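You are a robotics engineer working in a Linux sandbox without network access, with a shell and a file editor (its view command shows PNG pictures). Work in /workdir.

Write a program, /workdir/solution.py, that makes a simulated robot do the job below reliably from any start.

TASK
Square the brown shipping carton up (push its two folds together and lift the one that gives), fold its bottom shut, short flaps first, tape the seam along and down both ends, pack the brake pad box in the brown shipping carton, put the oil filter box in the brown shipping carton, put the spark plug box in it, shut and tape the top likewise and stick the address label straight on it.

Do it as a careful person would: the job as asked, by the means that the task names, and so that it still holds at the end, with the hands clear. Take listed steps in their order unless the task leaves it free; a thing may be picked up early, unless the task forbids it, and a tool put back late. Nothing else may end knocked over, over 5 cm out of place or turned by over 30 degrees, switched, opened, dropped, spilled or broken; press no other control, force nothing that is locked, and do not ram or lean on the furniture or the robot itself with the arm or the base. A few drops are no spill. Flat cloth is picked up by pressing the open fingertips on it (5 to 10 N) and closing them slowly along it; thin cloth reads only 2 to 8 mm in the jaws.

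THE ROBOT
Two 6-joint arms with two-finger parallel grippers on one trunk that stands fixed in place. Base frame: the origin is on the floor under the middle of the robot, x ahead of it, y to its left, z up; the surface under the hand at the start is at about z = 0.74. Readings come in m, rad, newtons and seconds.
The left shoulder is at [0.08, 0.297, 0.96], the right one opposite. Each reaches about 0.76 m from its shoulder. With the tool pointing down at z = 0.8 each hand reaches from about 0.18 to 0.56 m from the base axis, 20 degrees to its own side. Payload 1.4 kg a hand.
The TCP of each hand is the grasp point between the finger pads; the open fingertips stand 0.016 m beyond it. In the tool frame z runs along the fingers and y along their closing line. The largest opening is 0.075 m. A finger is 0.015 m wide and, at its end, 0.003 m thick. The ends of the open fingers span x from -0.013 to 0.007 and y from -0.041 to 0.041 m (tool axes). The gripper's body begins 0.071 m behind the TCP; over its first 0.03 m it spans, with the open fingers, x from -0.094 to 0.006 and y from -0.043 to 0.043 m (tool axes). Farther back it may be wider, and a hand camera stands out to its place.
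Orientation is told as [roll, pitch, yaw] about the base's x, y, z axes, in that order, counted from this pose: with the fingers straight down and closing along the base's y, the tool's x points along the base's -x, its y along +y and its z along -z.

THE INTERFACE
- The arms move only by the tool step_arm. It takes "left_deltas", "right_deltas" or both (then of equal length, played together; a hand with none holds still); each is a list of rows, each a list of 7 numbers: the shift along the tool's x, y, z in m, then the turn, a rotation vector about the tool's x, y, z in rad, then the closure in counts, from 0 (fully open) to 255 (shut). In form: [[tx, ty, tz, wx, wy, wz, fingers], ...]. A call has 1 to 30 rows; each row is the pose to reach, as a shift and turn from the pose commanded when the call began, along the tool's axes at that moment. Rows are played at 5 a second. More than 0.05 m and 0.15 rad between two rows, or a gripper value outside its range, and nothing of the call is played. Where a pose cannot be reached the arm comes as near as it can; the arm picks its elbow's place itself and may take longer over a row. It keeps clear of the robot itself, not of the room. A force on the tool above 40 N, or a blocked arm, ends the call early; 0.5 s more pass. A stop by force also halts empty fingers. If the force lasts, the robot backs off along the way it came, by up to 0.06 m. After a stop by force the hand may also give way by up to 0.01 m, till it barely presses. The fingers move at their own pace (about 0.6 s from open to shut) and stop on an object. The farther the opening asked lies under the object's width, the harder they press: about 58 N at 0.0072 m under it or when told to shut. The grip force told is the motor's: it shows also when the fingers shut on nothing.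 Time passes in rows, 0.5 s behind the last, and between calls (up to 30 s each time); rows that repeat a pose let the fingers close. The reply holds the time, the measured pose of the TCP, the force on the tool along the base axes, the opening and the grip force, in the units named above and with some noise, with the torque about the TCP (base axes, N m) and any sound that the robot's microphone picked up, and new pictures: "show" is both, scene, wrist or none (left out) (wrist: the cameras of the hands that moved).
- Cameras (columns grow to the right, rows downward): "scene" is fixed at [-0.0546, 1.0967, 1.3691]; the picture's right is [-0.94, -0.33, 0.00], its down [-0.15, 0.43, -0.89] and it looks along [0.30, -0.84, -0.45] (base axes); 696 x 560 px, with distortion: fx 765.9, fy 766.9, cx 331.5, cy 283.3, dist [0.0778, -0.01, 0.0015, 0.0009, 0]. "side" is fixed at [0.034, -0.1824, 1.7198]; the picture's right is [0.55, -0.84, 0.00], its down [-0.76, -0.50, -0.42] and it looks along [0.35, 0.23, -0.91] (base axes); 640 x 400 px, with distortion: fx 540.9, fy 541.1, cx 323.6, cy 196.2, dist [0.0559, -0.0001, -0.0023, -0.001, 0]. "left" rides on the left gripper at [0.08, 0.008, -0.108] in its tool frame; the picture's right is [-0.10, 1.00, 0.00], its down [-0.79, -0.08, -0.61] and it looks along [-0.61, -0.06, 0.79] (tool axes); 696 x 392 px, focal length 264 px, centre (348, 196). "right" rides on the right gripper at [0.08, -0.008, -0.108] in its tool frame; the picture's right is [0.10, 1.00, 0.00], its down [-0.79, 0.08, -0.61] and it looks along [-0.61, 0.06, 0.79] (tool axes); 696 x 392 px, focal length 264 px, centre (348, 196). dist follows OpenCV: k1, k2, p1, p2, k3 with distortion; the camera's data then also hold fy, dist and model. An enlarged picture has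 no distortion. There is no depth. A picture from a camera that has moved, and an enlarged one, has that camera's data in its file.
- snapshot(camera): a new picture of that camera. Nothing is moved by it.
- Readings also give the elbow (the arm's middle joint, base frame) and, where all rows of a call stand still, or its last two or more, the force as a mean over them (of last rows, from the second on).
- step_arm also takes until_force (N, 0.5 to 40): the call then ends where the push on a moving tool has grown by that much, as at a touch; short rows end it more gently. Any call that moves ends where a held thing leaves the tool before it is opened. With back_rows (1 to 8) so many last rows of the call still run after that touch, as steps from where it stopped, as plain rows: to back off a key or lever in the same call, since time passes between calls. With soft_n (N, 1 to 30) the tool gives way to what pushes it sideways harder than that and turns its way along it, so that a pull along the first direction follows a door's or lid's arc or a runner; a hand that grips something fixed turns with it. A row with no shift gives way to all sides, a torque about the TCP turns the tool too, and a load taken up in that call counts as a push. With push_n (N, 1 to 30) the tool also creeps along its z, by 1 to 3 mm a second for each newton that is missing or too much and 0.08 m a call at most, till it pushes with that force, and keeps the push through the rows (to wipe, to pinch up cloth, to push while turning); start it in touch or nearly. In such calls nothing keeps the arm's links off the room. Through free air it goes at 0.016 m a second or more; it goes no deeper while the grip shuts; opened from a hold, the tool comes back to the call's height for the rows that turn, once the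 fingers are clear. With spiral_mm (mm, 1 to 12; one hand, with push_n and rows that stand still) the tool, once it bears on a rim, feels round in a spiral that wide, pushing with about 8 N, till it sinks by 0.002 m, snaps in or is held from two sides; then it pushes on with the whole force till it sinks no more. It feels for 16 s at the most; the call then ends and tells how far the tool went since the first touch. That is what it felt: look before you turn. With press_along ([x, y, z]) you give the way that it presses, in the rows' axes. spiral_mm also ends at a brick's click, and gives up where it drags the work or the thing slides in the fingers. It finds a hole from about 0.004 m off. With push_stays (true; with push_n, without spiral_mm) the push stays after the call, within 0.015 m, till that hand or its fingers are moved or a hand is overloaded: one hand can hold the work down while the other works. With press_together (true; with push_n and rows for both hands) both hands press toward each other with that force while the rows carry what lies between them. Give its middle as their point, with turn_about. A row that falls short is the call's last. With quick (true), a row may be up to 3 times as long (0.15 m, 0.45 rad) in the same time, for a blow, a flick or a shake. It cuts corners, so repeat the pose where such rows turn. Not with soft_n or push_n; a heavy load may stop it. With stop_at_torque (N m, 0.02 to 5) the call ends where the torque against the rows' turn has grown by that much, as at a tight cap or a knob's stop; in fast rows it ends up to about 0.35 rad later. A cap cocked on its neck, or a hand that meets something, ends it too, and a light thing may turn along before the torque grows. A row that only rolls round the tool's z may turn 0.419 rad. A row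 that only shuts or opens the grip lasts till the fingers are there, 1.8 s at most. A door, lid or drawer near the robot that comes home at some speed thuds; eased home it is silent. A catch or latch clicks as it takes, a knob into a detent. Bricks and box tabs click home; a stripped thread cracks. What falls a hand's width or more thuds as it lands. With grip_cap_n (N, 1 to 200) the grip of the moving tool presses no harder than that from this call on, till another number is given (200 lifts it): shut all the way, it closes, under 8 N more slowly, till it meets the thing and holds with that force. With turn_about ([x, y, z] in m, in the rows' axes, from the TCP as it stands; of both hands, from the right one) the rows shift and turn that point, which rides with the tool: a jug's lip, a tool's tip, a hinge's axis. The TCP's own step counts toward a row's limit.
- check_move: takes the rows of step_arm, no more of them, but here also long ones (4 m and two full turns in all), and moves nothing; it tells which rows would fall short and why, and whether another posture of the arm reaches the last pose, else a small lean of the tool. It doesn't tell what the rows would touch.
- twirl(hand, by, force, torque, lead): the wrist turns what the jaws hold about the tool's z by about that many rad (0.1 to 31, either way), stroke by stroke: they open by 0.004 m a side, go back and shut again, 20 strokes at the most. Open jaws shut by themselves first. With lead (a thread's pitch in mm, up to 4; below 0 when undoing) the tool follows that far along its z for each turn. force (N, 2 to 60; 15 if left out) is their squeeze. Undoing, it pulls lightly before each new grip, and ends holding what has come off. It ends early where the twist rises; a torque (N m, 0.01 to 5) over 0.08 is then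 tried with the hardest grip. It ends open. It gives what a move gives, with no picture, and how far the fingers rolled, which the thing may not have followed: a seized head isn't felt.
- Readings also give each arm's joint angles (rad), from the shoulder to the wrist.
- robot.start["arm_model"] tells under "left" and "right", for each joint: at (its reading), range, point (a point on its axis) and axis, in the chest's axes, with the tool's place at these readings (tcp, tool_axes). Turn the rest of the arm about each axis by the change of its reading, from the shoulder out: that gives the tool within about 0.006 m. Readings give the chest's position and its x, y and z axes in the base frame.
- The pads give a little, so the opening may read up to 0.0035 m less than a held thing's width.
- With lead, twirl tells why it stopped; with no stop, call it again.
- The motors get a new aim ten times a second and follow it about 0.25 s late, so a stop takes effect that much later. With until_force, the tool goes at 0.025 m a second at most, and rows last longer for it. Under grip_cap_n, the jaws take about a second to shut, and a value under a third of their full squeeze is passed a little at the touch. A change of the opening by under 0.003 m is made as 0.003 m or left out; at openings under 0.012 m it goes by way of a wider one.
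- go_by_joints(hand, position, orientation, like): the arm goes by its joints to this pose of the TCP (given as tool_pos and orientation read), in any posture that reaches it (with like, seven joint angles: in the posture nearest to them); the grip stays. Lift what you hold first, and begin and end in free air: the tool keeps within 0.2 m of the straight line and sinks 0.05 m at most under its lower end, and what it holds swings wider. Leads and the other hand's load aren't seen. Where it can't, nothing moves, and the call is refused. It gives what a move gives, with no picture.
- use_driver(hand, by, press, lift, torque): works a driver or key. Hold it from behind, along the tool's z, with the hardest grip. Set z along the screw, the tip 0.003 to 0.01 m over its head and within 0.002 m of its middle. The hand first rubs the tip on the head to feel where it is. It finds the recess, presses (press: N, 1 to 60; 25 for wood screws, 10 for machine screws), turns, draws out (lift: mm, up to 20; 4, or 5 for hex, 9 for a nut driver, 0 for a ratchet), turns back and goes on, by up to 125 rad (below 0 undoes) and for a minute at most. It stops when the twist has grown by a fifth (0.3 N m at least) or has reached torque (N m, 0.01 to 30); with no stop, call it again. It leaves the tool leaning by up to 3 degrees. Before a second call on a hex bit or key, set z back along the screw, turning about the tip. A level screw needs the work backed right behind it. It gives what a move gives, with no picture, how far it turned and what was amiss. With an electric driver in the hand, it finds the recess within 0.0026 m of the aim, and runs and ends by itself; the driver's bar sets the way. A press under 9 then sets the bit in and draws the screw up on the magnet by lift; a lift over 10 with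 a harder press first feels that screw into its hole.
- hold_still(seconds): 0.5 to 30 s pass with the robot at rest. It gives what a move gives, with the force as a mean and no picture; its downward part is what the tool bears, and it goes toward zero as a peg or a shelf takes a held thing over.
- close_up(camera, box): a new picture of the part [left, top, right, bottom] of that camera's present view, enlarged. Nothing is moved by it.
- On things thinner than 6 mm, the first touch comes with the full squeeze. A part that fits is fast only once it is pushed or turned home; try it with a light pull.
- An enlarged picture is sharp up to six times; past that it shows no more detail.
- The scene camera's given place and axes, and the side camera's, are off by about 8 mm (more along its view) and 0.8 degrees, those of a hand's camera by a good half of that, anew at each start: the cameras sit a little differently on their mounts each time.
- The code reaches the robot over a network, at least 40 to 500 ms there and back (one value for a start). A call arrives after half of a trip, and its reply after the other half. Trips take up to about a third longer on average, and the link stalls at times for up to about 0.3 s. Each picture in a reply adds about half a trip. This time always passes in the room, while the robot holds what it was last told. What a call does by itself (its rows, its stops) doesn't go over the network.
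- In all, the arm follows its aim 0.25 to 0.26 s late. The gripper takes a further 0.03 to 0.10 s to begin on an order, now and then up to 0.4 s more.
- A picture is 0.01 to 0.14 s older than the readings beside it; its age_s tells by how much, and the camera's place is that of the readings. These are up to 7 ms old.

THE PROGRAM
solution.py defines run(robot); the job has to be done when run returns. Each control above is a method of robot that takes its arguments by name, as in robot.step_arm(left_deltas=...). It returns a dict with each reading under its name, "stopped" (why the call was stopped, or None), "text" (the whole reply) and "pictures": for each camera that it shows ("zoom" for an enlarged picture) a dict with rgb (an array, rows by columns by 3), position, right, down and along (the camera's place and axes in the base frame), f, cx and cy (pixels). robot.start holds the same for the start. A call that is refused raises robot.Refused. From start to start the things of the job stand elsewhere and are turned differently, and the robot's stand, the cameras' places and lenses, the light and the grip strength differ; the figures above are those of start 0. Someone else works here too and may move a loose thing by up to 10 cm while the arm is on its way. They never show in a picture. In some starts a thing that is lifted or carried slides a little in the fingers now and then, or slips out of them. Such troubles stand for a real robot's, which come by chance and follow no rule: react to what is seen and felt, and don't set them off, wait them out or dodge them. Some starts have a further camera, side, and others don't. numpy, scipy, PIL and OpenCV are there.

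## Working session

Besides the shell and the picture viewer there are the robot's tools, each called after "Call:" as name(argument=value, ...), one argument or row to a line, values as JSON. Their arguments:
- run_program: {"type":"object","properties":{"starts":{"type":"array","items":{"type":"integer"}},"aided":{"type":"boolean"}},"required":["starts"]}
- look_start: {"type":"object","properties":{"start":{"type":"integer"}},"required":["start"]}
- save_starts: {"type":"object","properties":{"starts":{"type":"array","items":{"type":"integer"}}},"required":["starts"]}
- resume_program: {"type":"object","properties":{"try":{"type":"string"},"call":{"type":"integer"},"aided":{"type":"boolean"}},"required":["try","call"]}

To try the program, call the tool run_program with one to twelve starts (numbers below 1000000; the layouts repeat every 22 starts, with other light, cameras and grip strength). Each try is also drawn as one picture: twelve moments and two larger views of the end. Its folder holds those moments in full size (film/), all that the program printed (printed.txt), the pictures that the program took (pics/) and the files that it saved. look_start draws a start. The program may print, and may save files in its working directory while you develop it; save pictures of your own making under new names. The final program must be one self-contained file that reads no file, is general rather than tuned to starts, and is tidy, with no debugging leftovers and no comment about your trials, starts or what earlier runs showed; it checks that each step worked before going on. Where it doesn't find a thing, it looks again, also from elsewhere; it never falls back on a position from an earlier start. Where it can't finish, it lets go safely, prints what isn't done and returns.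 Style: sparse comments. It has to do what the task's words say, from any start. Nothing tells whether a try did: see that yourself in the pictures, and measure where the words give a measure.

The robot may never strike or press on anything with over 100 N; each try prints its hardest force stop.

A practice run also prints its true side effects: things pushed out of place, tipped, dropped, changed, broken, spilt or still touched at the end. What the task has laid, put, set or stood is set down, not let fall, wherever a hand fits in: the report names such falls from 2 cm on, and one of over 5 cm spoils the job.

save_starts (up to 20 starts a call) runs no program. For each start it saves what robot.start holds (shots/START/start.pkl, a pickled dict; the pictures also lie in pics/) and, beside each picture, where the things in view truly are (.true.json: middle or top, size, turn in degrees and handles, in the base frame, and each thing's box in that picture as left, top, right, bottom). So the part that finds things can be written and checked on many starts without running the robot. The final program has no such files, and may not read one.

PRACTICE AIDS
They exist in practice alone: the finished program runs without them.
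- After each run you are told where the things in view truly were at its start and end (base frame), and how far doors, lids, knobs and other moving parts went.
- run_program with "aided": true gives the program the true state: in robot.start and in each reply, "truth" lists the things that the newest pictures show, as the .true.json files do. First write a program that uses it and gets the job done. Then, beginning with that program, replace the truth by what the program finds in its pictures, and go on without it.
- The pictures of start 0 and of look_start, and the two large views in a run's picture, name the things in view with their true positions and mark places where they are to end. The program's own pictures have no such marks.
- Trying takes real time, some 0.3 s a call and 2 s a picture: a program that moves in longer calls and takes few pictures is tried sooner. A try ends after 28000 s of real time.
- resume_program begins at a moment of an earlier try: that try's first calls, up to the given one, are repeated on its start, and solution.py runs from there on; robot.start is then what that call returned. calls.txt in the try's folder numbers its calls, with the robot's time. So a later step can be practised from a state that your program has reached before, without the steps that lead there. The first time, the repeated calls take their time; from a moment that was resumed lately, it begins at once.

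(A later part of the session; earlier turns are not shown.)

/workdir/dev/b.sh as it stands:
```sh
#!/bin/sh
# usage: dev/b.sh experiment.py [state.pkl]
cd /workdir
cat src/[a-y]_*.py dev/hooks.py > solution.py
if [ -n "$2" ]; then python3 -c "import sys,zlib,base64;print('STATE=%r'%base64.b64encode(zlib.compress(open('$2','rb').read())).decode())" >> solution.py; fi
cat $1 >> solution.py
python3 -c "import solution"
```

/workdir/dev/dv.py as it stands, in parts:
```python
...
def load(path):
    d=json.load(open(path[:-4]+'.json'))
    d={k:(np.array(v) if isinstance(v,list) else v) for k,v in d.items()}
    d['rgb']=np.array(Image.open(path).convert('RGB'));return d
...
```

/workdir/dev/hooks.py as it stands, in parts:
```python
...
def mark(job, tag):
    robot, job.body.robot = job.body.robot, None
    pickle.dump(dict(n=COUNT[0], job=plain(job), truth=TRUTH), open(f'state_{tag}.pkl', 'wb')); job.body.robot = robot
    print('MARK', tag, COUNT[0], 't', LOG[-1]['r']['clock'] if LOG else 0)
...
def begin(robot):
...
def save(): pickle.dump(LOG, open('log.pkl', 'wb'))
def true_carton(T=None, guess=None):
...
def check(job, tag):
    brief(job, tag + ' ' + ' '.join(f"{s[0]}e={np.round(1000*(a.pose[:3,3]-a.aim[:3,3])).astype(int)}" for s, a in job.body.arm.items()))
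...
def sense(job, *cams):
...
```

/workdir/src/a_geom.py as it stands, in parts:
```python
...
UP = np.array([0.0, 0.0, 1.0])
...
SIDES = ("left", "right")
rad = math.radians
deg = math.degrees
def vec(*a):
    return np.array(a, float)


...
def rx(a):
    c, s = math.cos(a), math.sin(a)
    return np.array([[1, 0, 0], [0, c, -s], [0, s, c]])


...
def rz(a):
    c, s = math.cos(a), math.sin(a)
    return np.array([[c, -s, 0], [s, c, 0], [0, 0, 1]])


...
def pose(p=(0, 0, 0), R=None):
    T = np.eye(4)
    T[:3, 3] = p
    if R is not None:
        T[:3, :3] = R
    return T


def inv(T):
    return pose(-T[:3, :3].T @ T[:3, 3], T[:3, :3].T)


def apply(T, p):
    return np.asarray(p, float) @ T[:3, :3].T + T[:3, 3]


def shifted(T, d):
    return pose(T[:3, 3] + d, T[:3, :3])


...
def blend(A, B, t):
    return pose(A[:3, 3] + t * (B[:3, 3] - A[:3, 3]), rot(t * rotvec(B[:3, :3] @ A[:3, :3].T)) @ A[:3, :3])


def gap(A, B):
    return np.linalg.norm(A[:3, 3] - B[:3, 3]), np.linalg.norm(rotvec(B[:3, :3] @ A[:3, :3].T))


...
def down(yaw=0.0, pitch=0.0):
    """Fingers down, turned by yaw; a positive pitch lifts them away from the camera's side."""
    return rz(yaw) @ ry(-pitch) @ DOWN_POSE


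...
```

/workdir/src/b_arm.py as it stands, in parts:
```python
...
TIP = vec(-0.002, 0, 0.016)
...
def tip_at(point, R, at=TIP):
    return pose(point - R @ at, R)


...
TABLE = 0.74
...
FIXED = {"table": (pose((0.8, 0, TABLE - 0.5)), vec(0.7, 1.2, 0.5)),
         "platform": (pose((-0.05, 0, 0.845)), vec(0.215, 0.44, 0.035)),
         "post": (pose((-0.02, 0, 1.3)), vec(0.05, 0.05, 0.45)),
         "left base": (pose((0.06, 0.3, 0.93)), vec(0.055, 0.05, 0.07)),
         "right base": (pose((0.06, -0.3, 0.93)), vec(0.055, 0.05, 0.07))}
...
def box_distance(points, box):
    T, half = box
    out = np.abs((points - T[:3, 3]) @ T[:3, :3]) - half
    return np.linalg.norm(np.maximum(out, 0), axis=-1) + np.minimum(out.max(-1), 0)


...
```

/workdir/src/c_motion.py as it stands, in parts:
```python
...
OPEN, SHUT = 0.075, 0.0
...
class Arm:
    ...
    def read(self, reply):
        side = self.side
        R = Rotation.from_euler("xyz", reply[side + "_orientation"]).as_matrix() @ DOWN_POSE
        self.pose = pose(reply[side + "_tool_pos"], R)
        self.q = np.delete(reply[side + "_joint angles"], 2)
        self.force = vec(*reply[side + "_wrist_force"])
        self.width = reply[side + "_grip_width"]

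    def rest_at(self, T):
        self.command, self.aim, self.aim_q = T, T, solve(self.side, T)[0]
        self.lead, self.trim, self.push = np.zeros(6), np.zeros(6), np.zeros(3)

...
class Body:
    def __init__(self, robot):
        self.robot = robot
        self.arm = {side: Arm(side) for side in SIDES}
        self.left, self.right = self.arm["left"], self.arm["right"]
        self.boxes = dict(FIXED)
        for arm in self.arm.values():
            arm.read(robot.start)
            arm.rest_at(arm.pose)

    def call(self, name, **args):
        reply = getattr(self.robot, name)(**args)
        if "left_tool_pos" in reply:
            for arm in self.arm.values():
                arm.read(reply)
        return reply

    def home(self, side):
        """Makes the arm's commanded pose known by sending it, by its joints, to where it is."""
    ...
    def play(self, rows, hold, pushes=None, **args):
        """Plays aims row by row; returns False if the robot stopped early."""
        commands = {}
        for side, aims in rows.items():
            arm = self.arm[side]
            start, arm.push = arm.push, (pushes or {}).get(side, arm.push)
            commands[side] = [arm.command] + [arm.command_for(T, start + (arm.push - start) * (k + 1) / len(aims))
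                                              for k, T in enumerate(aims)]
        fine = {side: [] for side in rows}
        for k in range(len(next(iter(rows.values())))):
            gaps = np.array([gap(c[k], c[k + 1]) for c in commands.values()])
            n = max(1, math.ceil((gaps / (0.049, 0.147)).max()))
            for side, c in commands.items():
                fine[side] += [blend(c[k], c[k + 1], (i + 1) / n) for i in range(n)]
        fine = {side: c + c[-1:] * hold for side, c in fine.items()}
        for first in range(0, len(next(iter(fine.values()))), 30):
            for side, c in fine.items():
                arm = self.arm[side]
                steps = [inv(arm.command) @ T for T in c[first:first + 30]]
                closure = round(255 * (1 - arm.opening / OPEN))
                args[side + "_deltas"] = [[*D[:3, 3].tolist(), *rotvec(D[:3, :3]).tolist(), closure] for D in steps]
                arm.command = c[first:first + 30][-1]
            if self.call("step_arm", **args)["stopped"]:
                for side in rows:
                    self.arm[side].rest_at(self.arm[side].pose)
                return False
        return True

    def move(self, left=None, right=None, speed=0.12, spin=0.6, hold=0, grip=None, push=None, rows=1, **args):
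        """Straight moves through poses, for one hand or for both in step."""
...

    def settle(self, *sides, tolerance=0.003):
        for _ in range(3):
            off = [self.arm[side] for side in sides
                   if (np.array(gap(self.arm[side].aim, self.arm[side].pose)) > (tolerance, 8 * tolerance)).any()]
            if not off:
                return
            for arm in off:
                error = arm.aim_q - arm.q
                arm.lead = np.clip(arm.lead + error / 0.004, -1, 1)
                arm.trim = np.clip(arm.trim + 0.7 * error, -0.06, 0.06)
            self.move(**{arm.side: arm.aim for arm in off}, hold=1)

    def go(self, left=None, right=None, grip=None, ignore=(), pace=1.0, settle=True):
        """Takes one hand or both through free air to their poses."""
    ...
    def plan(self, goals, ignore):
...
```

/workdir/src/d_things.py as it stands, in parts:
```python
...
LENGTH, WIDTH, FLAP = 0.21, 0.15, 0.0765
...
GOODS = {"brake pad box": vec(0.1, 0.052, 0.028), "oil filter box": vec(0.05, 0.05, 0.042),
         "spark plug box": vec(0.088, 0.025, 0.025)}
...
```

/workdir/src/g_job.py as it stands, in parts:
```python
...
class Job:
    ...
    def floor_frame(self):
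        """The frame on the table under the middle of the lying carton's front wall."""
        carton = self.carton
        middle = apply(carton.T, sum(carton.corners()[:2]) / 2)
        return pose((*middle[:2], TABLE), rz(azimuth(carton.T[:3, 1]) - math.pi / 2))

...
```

Call:
run_program(
  starts=[13,2,7],
  aided=true,
)

```text
start 13: the program ran to its end; ended at 35 s after 20 calls; force stops 1, the hardest at 43 N; side effects: order right is still touched; picture: runs/016_start13/film.png
truly, at the start (base frame, m): brown shipping carton middle [0.36, -0.004, 0.742], turned -79.0 degrees; brake pad box middle [0.609, 0.14, 0.754], turned 154.0 degrees; brown shipping carton inside top [0.316, -0.013, 0.818], turned -79.0 degrees; oil filter box middle [0.461, 0.182, 0.761], turned 164.0 degrees; spark plug box middle [0.383, 0.281, 0.752], turned 52.0 degrees; address label middle [0.421, -0.406, 0.815], turned -84.0 degrees; brown shipping carton back bottom flap middle [0.3, -0.168, 0.751], turned to 0.0 degrees (shut 90.0, open 0.0); brown shipping carton back wall middle [0.387, -0.152, 0.751], turned to 178.0 degrees (shut 90.0, open 0.0); brown shipping carton right bottom flap middle [0.31, -0.197, 0.744], turned to -0.0 degrees (shut 90.0, open 0.0); brown shipping carton right wall middle [0.393, -0.181, 0.744], turned to 2.0 degrees (shut 90.0, open 0.0); brown shipping carton front bottom flap middle [0.272, -0.021, 0.742], turned to 0.0 degrees (shut 90.0, open 0.0); brown shipping carton left bottom flap middle [0.271, 0.009, 0.748], turned to 0.0 degrees (shut 90.0, open 0.0); brown shipping carton left wall middle [0.354, 0.025, 0.748], turned to 2.0 degrees (shut 90.0, open 0.0); brown shipping carton back top flap middle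 [0.475, -0.135, 0.751], turned to 0.0 degrees (shut 90.0, open 0.0); brown shipping carton left top flap middle [0.437, 0.041, 0.748], turned to 0.0 degrees (shut 90.0, open 0.0); brown shipping carton right top flap middle [0.477, -0.165, 0.744], turned to -0.0 degrees (shut 90.0, open 0.0)
truly, at the end (base frame, m): brown shipping carton middle [0.335, 0.098, 0.799], turned -77.0 degrees; brake pad box middle [0.609, 0.14, 0.754], turned 154.0 degrees; brown shipping carton inside top [0.281, 0.129, 0.863], turned -77.0 degrees; oil filter box middle [0.48, 0.186, 0.761], turned 164.0 degrees; spark plug box middle [0.381, 0.338, 0.752], turned 14.0 degrees; address label middle [0.421, -0.406, 0.815], turned -84.0 degrees; brown shipping carton right wall middle [0.369, -0.047, 0.901], turned to 2.0 degrees (shut 90.0, open 0.0); brown shipping carton back wall middle [0.362, -0.019, 0.89], turned to 178.0 degrees (shut 90.0, open 0.0); brown shipping carton right bottom flap middle [0.286, -0.066, 0.901], turned to -0.0 degrees (shut 90.0, open 0.0); brown shipping carton left wall middle [0.328, 0.126, 0.788], turned to 2.0 degrees (shut 90.0, open 0.0); brown shipping carton right top flap middle [0.451, -0.027, 0.901], turned to -0.0 degrees (shut 90.0, open 0.0); brown shipping carton back bottom flap middle [0.276, -0.039, 0.89], turned to 0.0 degrees (shut 90.0, open 0.0); brown shipping carton left top flap middle [0.411, 0.145, 0.788], turned to -0.0 degrees (shut 90.0, open 0.0); brown shipping carton back top flap middle [0.449, 0.001, 0.89], turned to 0.0 degrees (shut 90.0, open 0.0); brown shipping carton left bottom flap middle [0.245, 0.106, 0.788], turned to 0.0 degrees (shut 90.0, open 0.0); brown shipping carton front top flap middle [0.421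, 0.118, 0.8], turned to 0.4 degrees (shut 90.0, open 0.0)
truly, parts that move: brown shipping carton back bottom flap turns from 90 (shut) to 0 (open) degrees: 0 at the start, 0 to 0 on the way, 0 at the end; brown shipping carton back wall turns from 90 (shut) to 0 (open) degrees: 178 at the start, 178 to 178 on the way, 178 at the end; brown shipping carton right bottom flap turns from 90 (shut) to 0 (open) degrees: -0 at the start, -0 to -0 on the way, -0 at the end; brown shipping carton right wall turns from 90 (shut) to 0 (open) degrees: 2 at the start, 2 to 2 on the way, 2 at the end; brown shipping carton front bottom flap turns from 90 (shut) to 0 (open) degrees: 0 at the start, 0 to 0 on the way, -0 at the end; brown shipping carton left bottom flap turns from 90 (shut) to 0 (open) degrees: 0 at the start, 0 to 0 on the way, 0 at the end; brown shipping carton left wall turns from 90 (shut) to 0 (open) degrees: 2 at the start, 2 to 2 on the way, 2 at the end; brown shipping carton back top flap turns from 90 (shut) to 0 (open) degrees: 0 at the start, 0 to 0 on the way, 0 at the end
['brown shipping carton', 'brake pad box', 'inside', 'oil filter box', 'spark plug box', 'address label']
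level 0.0012653918228193728 0.006236101723653964
#9 touch le=[-5  3 14] re=[-2  0 -1]: th=2  c=[ 0.371 -0.063  0.746] yaw=10 turn=0 tilt=0 FL=[-6 14 33] FR=[ 4 -3 -3]
  STOP 10 stopped in row 2 (left hand): the force on the tool passed its limit at 43 N (the readings
#10 squeeze le=[0 0 0] re=[0 0 0]: th=2  c=[ 0.372 -0.063  0.746] yaw=10 turn=0 tilt=0 FL=[0 1 1] FR=[ 0 -1  0]
#11 arc 8 le=[ 1 -4  2] re=[-9  8 -2]: th=2  c=[ 0.37  -0.06   0.751] yaw=10 turn=0 tilt=-2 FL=[-4 18  6] FR=[  4 -21  -3]
#12 arc 25 le=[ 1 -2  1] re=[-6 -2 -6]: th=2  c=[ 0.369 -0.058  0.772] yaw=10 turn=-0 tilt=-8 FL=[-3 15  8] FR=[  3 -14  -2]
#13 arc 60 le=[ 0  1 -1] re=[  4 -11   2]: th=2  c=[ 0.37  -0.039  0.821] yaw=11 turn=0 tilt=-25 FL=[-2  9  4] FR=[  3 -16   5]
#14 arc 90 le=[ 0  3 -2] re=[ 12 -31  10]: th=2  c=[ 0.369 -0.026  0.844] yaw=12 turn=0 tilt=-33 FL=[-2  4  5] FR=[  4 -22  15]
  STOP 15 stopped in row 5 (right hand): the held thing left the tool; the commanded pose is now the
#16 115 le=[-1  0 -1] re=[-8  9 13]: th=2  c=[0.329 0.081 0.841] yaw=16 turn=1 tilt=-32 FL=[ 0  0 -1] FR=[-4 -4  4]
#18 bent le=[-1  0 -1] re=[ 0 33 46]: th=2  c=[0.33  0.155 0.839] yaw=14 turn=0 tilt=-32 FL=[0 0 0] FR=[-3 -6  7]
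  STOP 19 stopped in row 11 (right hand): the held thing left the tool; the commanded pose is now th
#19 back le=[-1  0 -1] re=[0 0 0]: th=2  c=[0.349 0.039 0.84 ] yaw=13 turn=-0 tilt=-32 FL=[0 0 1] FR=[0 1 1]
#20 free le=[-1  0 -1] re=[5 1 2]: th=2  c=[0.35  0.04  0.845] yaw=14 turn=-0 tilt=-34 FL=[0 0 0] FR=[ 0  1 -2]
MARK bent 20 t 34.8

start 2: the program ran to its end; ended at 34 s after 21 calls; force stops 0; side effects: none; picture: runs/016_start2/film.png
truly, at the start (base frame, m): brown shipping carton middle [0.502, 0.044, 0.742], turned -92.0 degrees; brake pad box middle [0.478, 0.267, 0.754], turned 5.0 degrees; brown shipping carton inside top [0.457, 0.046, 0.818], turned -92.0 degrees; oil filter box middle [0.681, 0.178, 0.761], turned -159.0 degrees; spark plug box middle [0.401, 0.404, 0.752], turned -125.0 degrees; address label middle [0.585, -0.314, 0.815], turned -92.0 degrees; brown shipping carton left bottom flap middle [0.418, 0.077, 0.748], turned to 0.0 degrees (shut 90.0, open 0.0); brown shipping carton front bottom flap middle [0.413, 0.047, 0.742], turned to 0.0 degrees (shut 90.0, open 0.0); brown shipping carton back bottom flap middle [0.408, -0.103, 0.751], turned to 0.0 degrees (shut 90.0, open 0.0); brown shipping carton left wall middle [0.503, 0.074, 0.748], turned to 2.0 degrees (shut 90.0, open 0.0); brown shipping carton right bottom flap middle [0.411, -0.133, 0.744], turned to -0.0 degrees (shut 90.0, open 0.0); brown shipping carton back wall middle [0.497, -0.106, 0.751], turned to 178.0 degrees (shut 90.0, open 0.0); brown shipping carton left top flap middle [0.587, 0.071, 0.748], turned to 0.0 degrees (shut 90.0, open 0.0); brown shipping carton front top flap middle [0.59, 0.041, 0.742], turned to 0.0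 degrees (shut 90.0, open 0.0); brown shipping carton back top flap middle [0.585, -0.109, 0.751], turned to 0.0 degrees (shut 90.0, open 0.0)
truly, at the end (base frame, m): brown shipping carton middle [0.482, -0.008, 0.742], turned -84.0 degrees; brake pad box middle [0.478, 0.267, 0.754], turned 5.0 degrees; brown shipping carton inside top [0.438, -0.012, 0.818], turned -84.0 degrees; oil filter box middle [0.681, 0.178, 0.761], turned -159.0 degrees; spark plug box middle [0.401, 0.404, 0.752], turned -125.0 degrees; address label middle [0.585, -0.314, 0.815], turned -92.0 degrees; brown shipping carton back wall middle [0.496, -0.157, 0.751], turned to 178.0 degrees (shut 90.0, open 0.0); brown shipping carton left wall middle [0.479, 0.022, 0.748], turned to 2.0 degrees (shut 90.0, open 0.0); brown shipping carton back top flap middle [0.585, -0.148, 0.751], turned to 0.0 degrees (shut 90.0, open 0.0); brown shipping carton front top flap middle [0.57, 0.001, 0.742], turned to 0.0 degrees (shut 90.0, open 0.0); brown shipping carton left top flap middle [0.564, 0.03, 0.748], turned to 0.0 degrees (shut 90.0, open 0.0); brown shipping carton back bottom flap middle [0.408, -0.165, 0.751], turned to 0.0 degrees (shut 90.0, open 0.0); brown shipping carton front bottom flap middle [0.394, -0.016, 0.742], turned to 0.0 degrees (shut 90.0, open 0.0); brown shipping carton left bottom flap middle [0.395, 0.014, 0.748], turned to 0.0 degrees (shut 90.0, open 0.0); label feeder middle [0.611, -0.315, 0.777], turned -92.0 degrees; leaflet middle [0.842, -0.062, 0.873], turned -92.0 degrees
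truly, parts that move: brown shipping carton left bottom flap turns from 90 (shut) to 0 (open) degrees: 0 at the start, 0 to 0 on the way, 0 at the end; brown shipping carton front bottom flap turns from 90 (shut) to 0 (open) degrees: 0 at the start, 0 to 0 on the way, 0 at the end; brown shipping carton back bottom flap turns from 90 (shut) to 0 (open) degrees: 0 at the start, 0 to 0 on the way, 0 at the end; brown shipping carton left wall turns from 90 (shut) to 0 (open) degrees: 2 at the start, 2 to 2 on the way, 2 at the end; brown shipping carton right bottom flap turns from 90 (shut) to 0 (open) degrees: -0 at the start, -0 to -0 on the way, -0 at the end; brown shipping carton back wall turns from 90 (shut) to 0 (open) degrees: 178 at the start, 178 to 178 on the way, 178 at the end; brown shipping carton left top flap turns from 90 (shut) to 0 (open) degrees: 0 at the start, 0 to 0 on the way, 0 at the end; brown shipping carton front top flap turns from 90 (shut) to 0 (open) degrees: 0 at the start, 0 to 0 on the way, 0 at the end
['brown shipping carton', 'brake pad box', 'inside', 'oil filter box', 'spark plug box', 'address label']
level 0.02257963681922648 0.00495280365480566
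#10 touch le=[-2  0 13] re=[0 1 2]: th=2  c=[ 0.499 -0.031  0.746] yaw=-2 turn=-0 tilt=-0 FL=[-2  1  9] FR=[-5 -2  2]
#11 squeeze le=[ -5 -29  14] re=[-10  62  21]: th=2  c=[ 0.499 -0.047  0.746] yaw=-1 turn=-0 tilt=-0 FL=[-2 12 17] FR=[-6  1  2]
#12 arc 8 le=[-28 -64  15] re=[-29 103  33]: th=2  c=[ 0.49  -0.082  0.747] yaw=5 turn=-0 tilt=0 FL=[0 4 2] FR=[ 2  1 -3]
#13 arc 25 le=[-26 -59  13] re=[-24  69   9]: th=2  c=[ 0.489 -0.082  0.746] yaw=5 turn=-0 tilt=-0 FL=[-1  0  4] FR=[ 0  2 -4]
#14 arc 60 le=[-24 -55  13] re=[-26  31 -19]: th=2  c=[ 0.489 -0.082  0.746] yaw=5 turn=-0 tilt=-0 FL=[-2 -3  4] FR=[-1  0 -2]
#15 arc 90 le=[-22 -49  12] re=[-23   1 -36]: th=2  c=[ 0.489 -0.082  0.746] yaw=5 turn=-0 tilt=-0 FL=[ 0 -6  6] FR=[-7 -2  0]
#17 115 le=[-2  2  1] re=[-21 -19 -44]: th=2  c=[ 0.489 -0.082  0.746] yaw=5 turn=-0 tilt=-0 FL=[-6 -3 -1] FR=[-8 -4  0]
#19 bent le=[-2  2  1] re=[-12 -16 -27]: th=2  c=[ 0.489 -0.082  0.746] yaw=5 turn=-0 tilt=-0 FL=[-8 -2 -2] FR=[-8 -7 -1]
#20 back le=[-3  2  1] re=[ -8  -5 -16]: th=2  c=[ 0.489 -0.082  0.746] yaw=5 turn=-0 tilt=-0 FL=[-6 -2 -1] FR=[8 2 1]
#21 free le=[-3  2  1] re=[4 2 6]: th=2  c=[ 0.489 -0.082  0.746] yaw=5 turn=-0 tilt=-0 FL=[-7 -2 -1] FR=[ 0  0 -1]
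MARK bent 21 t 34.1

start 7: the program ran to its end; ended at 44 s after 23 calls; force stops 1, the hardest at 41 N; side effects: none; picture: runs/016_start7/film.png
truly, at the start (base frame, m): brown shipping carton middle [0.399, 0.037, 0.742], turned -96.0 degrees; brake pad box middle [0.581, 0.139, 0.754], turned 126.0 degrees; brown shipping carton inside top [0.355, 0.041, 0.818], turned -96.0 degrees; oil filter box middle [0.457, 0.212, 0.761], turned 88.0 degrees; spark plug box middle [0.576, 0.301, 0.752], turned -115.0 degrees; address label middle [0.486, -0.368, 0.815], turned -84.0 degrees; brown shipping carton back bottom flap middle [0.295, -0.103, 0.751], turned to 0.0 degrees (shut 90.0, open 0.0); brown shipping carton back wall middle [0.384, -0.112, 0.751], turned to 178.0 degrees (shut 90.0, open 0.0); brown shipping carton back top flap middle [0.472, -0.122, 0.751], turned to 0.0 degrees (shut 90.0, open 0.0); brown shipping carton front bottom flap middle [0.311, 0.046, 0.742], turned to 0.0 degrees (shut 90.0, open 0.0); brown shipping carton left bottom flap middle [0.318, 0.076, 0.748], turned to 0.0 degrees (shut 90.0, open 0.0); brown shipping carton left wall middle [0.402, 0.067, 0.748], turned to 2.0 degrees (shut 90.0, open 0.0); brown shipping carton front top flap middle [0.488, 0.028, 0.742], turned to 0.0 degrees (shut 90.0, open 0.0); brown shipping carton left top flap middle [0.487, 0.058, 0.748], turned to 0.0 degrees (shut 90.0, open 0.0); label feeder middle [0.512, -0.366, 0.777], turned -84.0 degrees
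truly, at the end (base frame, m): brown shipping carton middle [0.413, 0.223, 0.742], turned -98.0 degrees; brake pad box middle [0.583, 0.142, 0.754], turned 122.0 degrees; brown shipping carton inside top [0.369, 0.228, 0.818], turned -98.0 degrees; oil filter box middle [0.478, 0.346, 0.761], turned 82.0 degrees; spark plug box middle [0.579, 0.307, 0.752], turned -117.0 degrees; address label middle [0.486, -0.368, 0.815], turned -84.0 degrees; brown shipping carton left wall middle [0.417, 0.252, 0.748], turned to 2.0 degrees (shut 90.0, open 0.0); brown shipping carton left bottom flap middle [0.333, 0.264, 0.748], turned to 0.2 degrees (shut 90.0, open 0.0); brown shipping carton left top flap middle [0.502, 0.241, 0.748], turned to 0.2 degrees (shut 90.0, open 0.0); brown shipping carton front bottom flap middle [0.325, 0.234, 0.742], turned to 0.1 degrees (shut 90.0, open 0.0); brown shipping carton front top flap middle [0.502, 0.211, 0.742], turned to 0.2 degrees (shut 90.0, open 0.0); brown shipping carton right wall middle [0.39, 0.044, 0.744], turned to 2.0 degrees (shut 90.0, open 0.0); brown shipping carton back wall middle [0.394, 0.074, 0.751], turned to 178.0 degrees (shut 90.0, open 0.0); brown shipping carton right top flap middle [0.474, 0.033, 0.744], turned to 0.0 degrees (shut 90.0, open 0.0); brown shipping carton back top flap middle [0.482, 0.062, 0.751], turned to 0.4 degrees (shut 90.0, open 0.0); brown shipping carton back bottom flap middle [0.306, 0.086, 0.751], turned to 0.4 degrees (shut 90.0, open 0.0)
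truly, parts that move: brown shipping carton back bottom flap turns from 90 (shut) to 0 (open) degrees: 0 at the start, 0 to 0.4 on the way, 0.4 at the end; brown shipping carton back wall turns from 90 (shut) to 0 (open) degrees: 178 at the start, 178 to 178 on the way, 178 at the end; brown shipping carton back top flap turns from 90 (shut) to 0 (open) degrees: 0 at the start, 0 to 0.4 on the way, 0.4 at the end; brown shipping carton front bottom flap turns from 90 (shut) to 0 (open) degrees: 0 at the start, 0 to 0.1 on the way, 0.1 at the end; brown shipping carton left bottom flap turns from 90 (shut) to 0 (open) degrees: 0 at the start, 0 to 0.2 on the way, 0.2 at the end; brown shipping carton left wall turns from 90 (shut) to 0 (open) degrees: 2 at the start, 2 to 2 on the way, 2 at the end; brown shipping carton front top flap turns from 90 (shut) to 0 (open) degrees: 0 at the start, 0 to 0.2 on the way, 0.2 at the end; brown shipping carton left top flap turns from 90 (shut) to 0 (open) degrees: 0 at the start, 0 to 0.2 on the way, 0.2 at the end
['brown shipping carton', 'brake pad box', 'inside', 'oil filter box', 'spark plug box', 'address label', 'label feeder']
level -8.762294817510341e-05 0.0019961155342835823
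#12 touch le=[-1 -3 10] re=[ 3 -1  1]: th=2  c=[ 0.392 -0.031  0.746] yaw=-6 turn=-0 tilt=-0 FL=[-3  2  9] FR=[-3 -2  3]
#13 squeeze le=[-2 -7 10] re=[3 4 2]: th=2  c=[ 0.393 -0.03   0.746] yaw=-6 turn=0 tilt=-0 FL=[ 0 11 10] FR=[ -5 -14   2]
#14 arc 8 le=[-3 -9 11] re=[5 6 2]: th=2  c=[ 0.394 -0.029  0.753] yaw=-6 turn=-0 tilt=-2 FL=[-2 18 12] FR=[ -3 -19  -4]
#15 arc 25 le=[-3 -7 11] re=[ 3 -4 -5]: th=2  c=[ 0.394 -0.027  0.771] yaw=-6 turn=0 tilt=-8 FL=[ 0 12 12] FR=[  0 -15  -2]
#16 arc 60 le=[-2 -6 10] re=[ -4 -39 -19]: th=2  c=[ 0.394 -0.019  0.804] yaw=-6 turn=-0 tilt=-19 FL=[-1  8 10] FR=[ -2 -21   4]
  STOP 17 stopped in row 8 (right hand): the force on the tool passed its limit at 41 N (the reading
#17 arc 90 le=[0 0 0] re=[0 0 0]: th=2  c=[ 0.396 -0.013  0.81 ] yaw=-6 turn=0 tilt=-21 FL=[0 2 3] FR=[ 1 -3  3]
  STOP 19 stopped in row 5 (right hand): the held thing left the tool; the commanded pose is now the
#19 115 le=[-1  1  1] re=[0 0 0]: th=2  c=[0.391 0.046 0.807] yaw=-6 turn=-0 tilt=-20 FL=[0 0 0] FR=[ 0  0 -1]
#21 bent le=[-1  1  1] re=[-14 -20 -25]: th=2  c=[0.404 0.148 0.747] yaw=-8 turn=0 tilt=-0 FL=[-1 -1  0] FR=[-4 -5  0]
#22 back le=[-1  1  1] re=[ -7  -8 -13]: th=2  c=[0.404 0.148 0.747] yaw=-8 turn=0 tilt=-0 FL=[0 0 0] FR=[4 2 0]
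#23 free le=[-1  1  1] re=[7 2 6]: th=2  c=[0.404 0.148 0.747] yaw=-8 turn=0 tilt=-0 FL=[0 0 0] FR=[-1  1 -2]
MARK bent 23 t 43.8
```

```bash
cd /workdir; python3 - <<'EOF'
import pickle
for r in ('016_start13','016_start2','016_start7'):
    L=pickle.load(open(f'runs/{r}/log.pkl','rb'))
    print(r,sum(l['real'] for l in L),L[-1]['r']['clock'])
    for l in L:
        if l['r'].get('stopped'): print(l['n'],l['r']['stopped'])
print(L[5]['r']['text'])
EOF
ls -l --time-style=full-iso runs/016*/printed.txt runs/016*/pics/* | cut -c30-; cat runs/016_start2/calls.txt | cut -c1-200 | head -12
```

```text
016_start13 68.11560606956482 34.8
10 stopped in row 2 (left hand): the force on the tool passed its limit at 43 N (the readings are from after the stop); the commanded pose is now the measured one
15 stopped in row 5 (right hand): the held thing left the tool; the commanded pose is now the measured one
19 stopped in row 11 (right hand): the held thing left the tool; the commanded pose is now the measured one
016_start2 49.28982400894165 34.1
016_start7 74.54010486602783 43.8
17 stopped in row 8 (right hand): the force on the tool passed its limit at 41 N (the readings are from after the stop); the commanded pose is now the measured one
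19 stopped in row 5 (right hand): the held thing left the tool; the commanded pose is now the measured one
clock: 8.8
left_tool_pos: [0.404, 0.164, 0.7869]
left_orientation: [-0.501, -0.225, 0.025]
left_wrist_force: [1.5, 0.3, -1.2]
left_wrist_torque: [-0.03, -0.08, 0.0]
left_grip_width: 0.0
left_gripper_force: 43.1
left_joint angles: [0.157, 0.538, 0.0, 2.056, 0.234, 1.117, 0.197]
left_elbow: [0.2133, 0.276, 1.1868]
right_tool_pos: [0.3652, -0.2212, 0.7971]
right_orientation: [0.459, -0.239, -0.215]
right_wrist_force: [-0.2, 0.3, -2.9]
right_wrist_torque: [-0.07, 0.05, -0.1]
right_grip_width: 0.036
right_gripper_force: 0.0
right_joint angles: [0.017, 0.325, 0.0, 2.328, 0.148, 1.18, 0.244]
right_elbow: [0.164, -0.2978, 1.21]
left joints allow a turn about the tool's z of: [2.269, -1.92]
chest position: [0.0001, 0.0001, 0.96]
chest axes: [[1.0, 0.0, 0.0], [0.0, 1.0, 0.0], [0.0, 0.0, 1.0]]
99 1970-01-01 00:00:00.000000000 +0000 runs/016_start13/pics/000_left.json
76 1970-01-01 00:00:00.000000000 +0000 runs/016_start13/pics/000_left.png
98 1970-01-01 00:00:00.000000000 +0000 runs/016_start13/pics/000_right.json
42 1970-01-01 00:00:00.000000000 +0000 runs/016_start13/pics/000_right.png
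71 1970-01-01 00:00:00.000000000 +0000 runs/016_start13/pics/000_scene.json
29 1970-01-01 00:00:00.000000000 +0000 runs/016_start13/pics/000_scene.png
75 1970-01-01 00:00:00.000000000 +0000 runs/016_start13/pics/000_side.json
81 1970-01-01 00:00:00.000000000 +0000 runs/016_start13/pics/000_side.png
71 1970-01-01 00:00:00.000000000 +0000 runs/016_start13/pics/003_scene.json
25 1970-01-01 00:00:00.000000000 +0000 runs/016_start13/pics/003_scene.png
63 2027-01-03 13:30:32.476927807 +0000 runs/016_start13/printed.txt
99 1970-01-01 00:00:00.000000000 +0000 runs/016_start2/pics/000_left.json
47 1970-01-01 00:00:00.000000000 +0000 runs/016_start2/pics/000_left.png
99 1970-01-01 00:00:00.000000000 +0000 runs/016_start2/pics/000_right.json
52 1970-01-01 00:00:00.000000000 +0000 runs/016_start2/pics/000_right.png
76 1970-01-01 00:00:00.000000000 +0000 runs/016_start2/pics/000_scene.json
48 1970-01-01 00:00:00.000000000 +0000 runs/016_start2/pics/000_scene.png
78 1970-01-01 00:00:00.000000000 +0000 runs/016_start2/pics/000_side.json
42 1970-01-01 00:00:00.000000000 +0000 runs/016_start2/pics/000_side.png
76 1970-01-01 00:00:00.000000000 +0000 runs/016_start2/pics/003_scene.json
50 1970-01-01 00:00:00.000000000 +0000 runs/016_start2/pics/003_scene.png
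00 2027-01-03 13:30:12.596984054 +0000 runs/016_start2/printed.txt
99 1970-01-01 00:00:00.000000000 +0000 runs/016_start7/pics/000_left.json
41 1970-01-01 00:00:00.000000000 +0000 runs/016_start7/pics/000_left.png
99 1970-01-01 00:00:00.000000000 +0000 runs/016_start7/pics/000_right.json
25 1970-01-01 00:00:00.000000000 +0000 runs/016_start7/pics/000_right.png
73 1970-01-01 00:00:00.000000000 +0000 runs/016_start7/pics/000_scene.json
51 1970-01-01 00:00:00.000000000 +0000 runs/016_start7/pics/000_scene.png
75 1970-01-01 00:00:00.000000000 +0000 runs/016_start7/pics/000_side.json
21 1970-01-01 00:00:00.000000000 +0000 runs/016_start7/pics/000_side.png
73 1970-01-01 00:00:00.000000000 +0000 runs/016_start7/pics/003_scene.json
97 1970-01-01 00:00:00.000000000 +0000 runs/016_start7/pics/003_scene.png
78 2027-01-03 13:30:37.660731272 +0000 runs/016_start7/printed.txt
1 0.8 s go_by_joints
2 1.6 s go_by_joints
3 1.7 s snapshot
4 4.4 s step_arm
5 5.5 s step_arm
6 6.5 s step_arm
7 9.1 s step_arm
8 11.1 s step_arm
9 12.1 s step_arm
10 13.9 s step_arm
11 14.9 s step_arm
12 16.4 s step_arm
```

View /workdir/runs/016_start2/film.png

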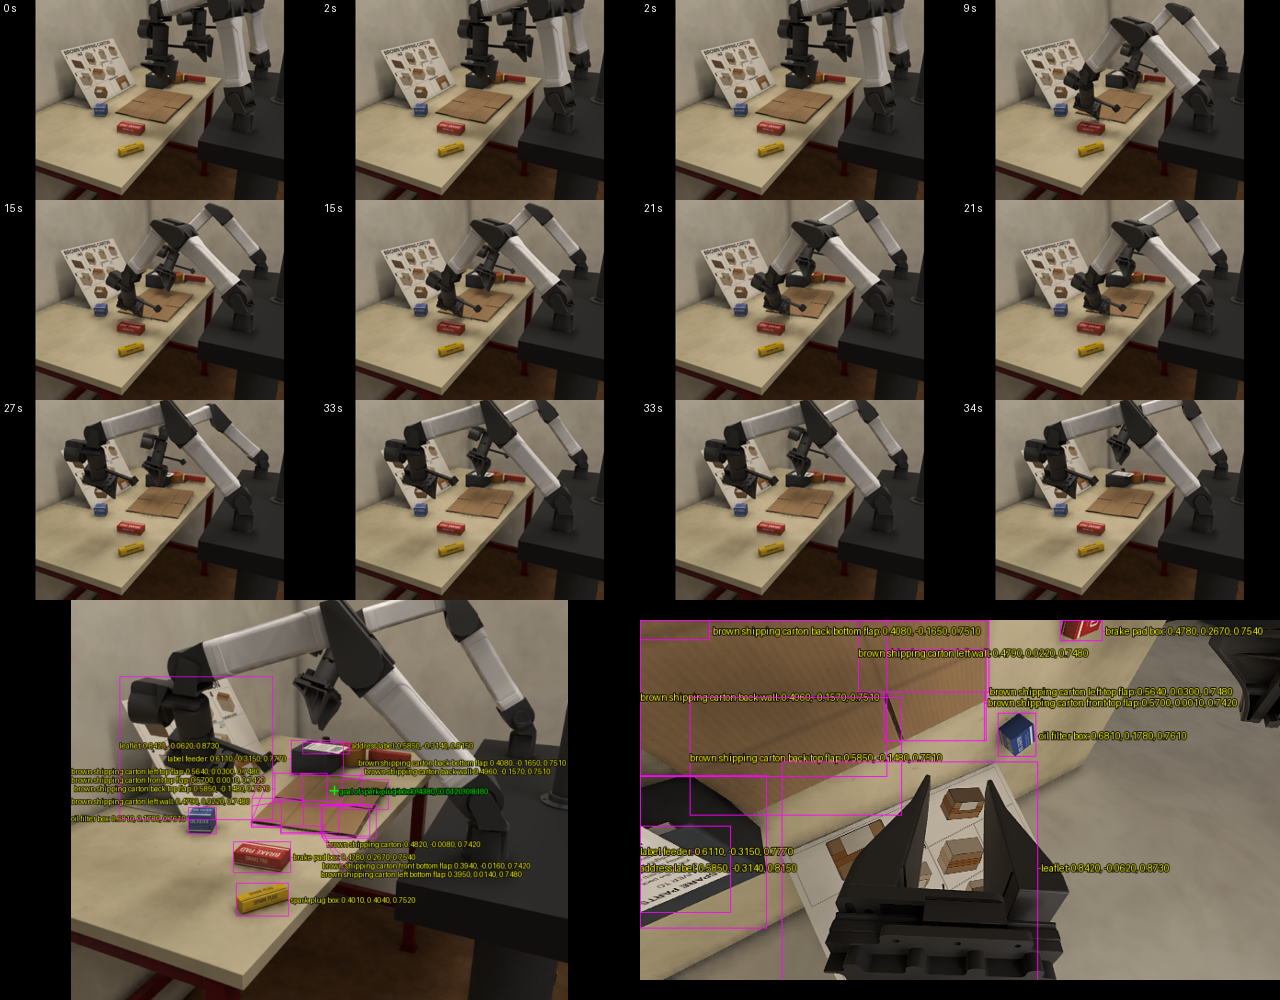

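```bash
cd /workdir
python3 - <<'EOF'
import re
p='/workdir/src/c_motion.py'; s=open(p).read()
s=s.replace('''            if self.call("step_arm", **args)["stopped"]:
                for side in rows:
                    self.arm[side].rest_at(self.arm[side].pose)
                return False
''','''            self.stopped = self.call("step_arm", **args)["stopped"]
            if self.stopped:
                for side in rows:
                    self.arm[side].rest_at(self.arm[side].pose)
                return False
''')
s=s.replace('''        self.boxes = dict(FIXED)
''','''        self.boxes, self.stopped = dict(FIXED), None
''')
s=s.replace('''    def settle(self''','''    def touch(self, side, way, force=7):
        """Moves by at most the way until the hand meets something; tells whether it did."""
        return not self.move(**{side: shifted(self.arm[side].aim, way)}, speed=0.025, hold=1, until_force=force)

    def grip(self, side, opening, force=200):
        self.move(grip={side: opening}, hold=4, grip_cap_n=force)
        return self.arm[side].width

    def settle(self''')
open(p,'w').write(s)
p='/workdir/src/g_job.py'; s=open(p).read()
s+='''
    def slide_flat(self, target):
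        """Drags the flat carton under two fingertips until its floor frame is the target."""
        body, B = self.body, self.floor_frame()
        options = [(side, pose((0, y, 0.011), down(yaw, pitch))) for pitch in (0, 0.3, 0.6) for yaw in (0, 0.5, -0.5)
                   for side, y in (("right", -0.09), ("left", -0.06))]
        side, H = max(options, key=lambda o: body.merit(o[0], [F @ o[1] @ pose((0, 0, -0.03)) for F in (B, target)], ("carton", "table")))
        H = H @ pose(-TIP)
        body.go(**{side: shifted(B @ H, 0.025 * UP)}, grip={side: OPEN})
        body.touch(side, -0.04 * UP)
        rest = body.arm[side].aim
        body.move(push={side: -4 * UP}, hold=1)
        body.move(**{side: target @ inv(B) @ rest}, speed=0.08, spin=0.3, hold=1)
        self.check('dragged')
        body.move(**{side: shifted(body.arm[side].aim, 0.05 * UP)}, push={side: np.zeros(3)})

    def grasps(self, name):
        """Tool poses in a box's own frame that take it across its width."""
        size = GOODS[name]
        turns = range(4) if size[0] == size[1] else (0, 2)
        return [pose((0, 0, 0.012 - size[2] / 2), down(k * math.pi / 2, rad(pitch))) @ pose(-TIP)
                for pitch in (0, 15, -15, 30, 45) for k in turns]

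    def shift_box(self, name, places):
        """Moves a box to the first of the places that a hand can serve well."""
        body = self.body
        T, half = body.boxes.pop(name)
        lifted = lambda P: [P, shifted(P, 0.06 * UP)]
        options = [(body.merit(side, lifted(T @ H), ("table",)), side, H) for side in SIDES for H in self.grasps(name)]
        options = sorted((o for o in options if o[0] > 0.1), key=lambda o: -round(o[0], 1))[:6]
        plans = [(min(merit, body.merit(side, lifted(P @ H), ("table",)), 0.6) - 0.01 * k, side, H, P)
                 for merit, side, H in options for k, place in enumerate(places)
                 for P in (pose((*place, T[2, 3]), rz(a) @ T[:3, :3]) for a in (0, 0.6, -0.6, 1.2, -1.2))]
        merit, side, H, P = max(plans, key=lambda plan: plan[0])
        print(name, merit, side, P[:3, 3])
        body.boxes[name] = T, half
        body.go(**{side: shifted(T @ H, 0.06 * UP)}, grip={side: OPEN})
        del body.boxes[name]
        body.move(**{side: T @ H}, speed=0.08, hold=1)
        print('width', body.grip(side, SHUT, 12))
        body.move(**{side: shifted(T @ H, 0.08 * UP)})
        body.arm[side].carried = np.array([(*apply(inv(H), (x, 0, 0)), half[1] * 1.2) for x in (half[1] - half[0], half[0] - half[1])])
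        body.go(**{side: shifted(P @ H, 0.05 * UP)})
        body.move(**{side: shifted(P @ H, 0.012 * UP)}, speed=0.08)
        body.touch(side, -0.025 * UP)
        body.grip(side, OPEN)
        body.arm[side].carried = np.zeros((0, 4))
        body.move(**{side: shifted(P @ H, 0.08 * UP)})
        body.boxes[name] = P, half

    def make_room(self):
        body, B = self.body, self.floor_frame()
        x = max(0.38, min(B[0, 3] + 0.02, 0.5))
        feeder = body.boxes.get("feeder")
        y = 0.02 if feeder is None or feeder[0][0, 3] > x + 0.2 else max(0.02, feeder[0][1, 3] + 0.06 + 0.255 + 0.1)
        target = pose((x, y, TABLE))
        zones = [(blend(B, target, t) @ pose((0, -0.075, 0)), vec(0.137, 0.19, 1)) for t in (0.3, 0.6, 1)]
        zones.append((target @ pose((0, 0.1, 0)), vec(0.137, 0.09, 1)))
        for name in GOODS:
            T, half = body.boxes[name]
            outline = apply(T, half * np.array(list(itertools.product((-1, 0, 1), (-1, 1), (0,)))))
            if min(box_distance(outline, zone).min() for zone in zones) < 0:
                grid = np.array([(px, py, TABLE) for px in np.arange(x - 0.04, 0.66, 0.03) for py in np.arange(0.1, y + 0.33, 0.03)])
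                clear = np.min([box_distance(grid, zone) for zone in zones]
                               + [box_distance(grid, body.boxes[other]) - 0.03 for other in GOODS if other != name], 0)
                grid = grid[clear > np.linalg.norm(half[:2]) + 0.005]
                self.shift_box(name, grid[np.argsort(np.linalg.norm(grid[:, :2] - (0.42, 0.3), axis=1))][:8, :2])
        if (np.array(gap(B, target)) > (0.015, 0.08)).any():
            self.slide_flat(target)
        print('target', target[:3, 3])
'''
open(p,'w').write(s)
EOF
cat > dev/x2.py <<'EOF'
def run(robot):
    job = begin(robot); body = job.body
    try:
        for s in SIDES: body.home(s)
        sense(job, 'scene', 'right')
        job.make_room()
        sense(job, 'scene'); job.check('placed'); mark(job, 'placed')
        for w, h in ((0.036, 8), (0.036, 5), (0.036, 11), (0, 6), (0, 3), (0, 9)):
            sense(job); B = job.floor_frame(); y = B[:3, 1]
            at = TIP - (0, w / 2, 0)
            stop = B @ tip_at(vec(0, LENGTH / 2 + 0.014, 0), rx(rad(-28)) @ down(0, rad(15)))
            R = lambda yy, z: B @ tip_at(vec(0, yy, z), rx(rad(28)) @ down(0, rad(15)), at)
            body.go(shifted(stop, 0.035 * UP), R(-0.272, 0.035), grip={"left": SHUT, "right": w}, ignore=('carton',))
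            body.move(shifted(stop, 0.018 * UP), R(-0.272, 0.018), speed=0.05)
            body.touch('left', -0.03 * UP); body.touch('right', -0.03 * UP)
            body.right.push_at = at
            where = lambda: np.r_[apply(inv(B), body.left.tip), apply(inv(B) @ body.right.pose, at)] * 1000
            w0 = where(); level = w0[5] / 1000
            yr = w0[1] / 1000 - 0.003 - 0.36
            body.move(right=R(-0.272, level + 0.006), push={'left': -3 * UP}, speed=0.03)
            body.move(right=R(yr - 0.002, level + 0.006), speed=0.03, hold=1)
            body.move(right=R(yr - 0.008, level + h / 1000), speed=0.03, hold=1); body.settle('right', tolerance=0.0012)
            w1 = where(); out = []
            for P, lift in ((8, 0), (14, 0), (14, 0.015), (20, 0.015), (26, 0.015)):
                body.move(right=R(yr, level + h / 1000 + lift), push={'left': -P * 0.8 * y - 3 * UP, 'right': P * y}, speed=0.02, hold=2)
                c = true_carton(guess=job.carton); ww = where()
                out.append(f"{P}/{lift*1000:.0f}: th={deg(c.angle):.1f} z={ww[5]-w0[5]:.1f} zl={ww[2]-w0[2]:.1f}")
            print(f'V w={w} h={h} levels {w0[2]:.1f} {w0[5]:.1f} z0={w1[5]-w0[5]:.1f} |', ' | '.join(out), np.round(body.right.force))
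            body.move(right=R(yr, level + h / 1000), push={'left': -3 * UP, 'right': np.zeros(3)}, speed=0.03, hold=1)
            body.move(left=[shifted(stop, 0.006 * y + 0.01 * UP), shifted(stop, 0.035 * UP)], right=[R(yr - 0.015, 0.02), R(-0.272, 0.035)], push={'left': np.zeros(3)}, speed=0.05)
    finally: save()
EOF
sh dev/b.sh dev/x2.py
```

```text
(no output)
```

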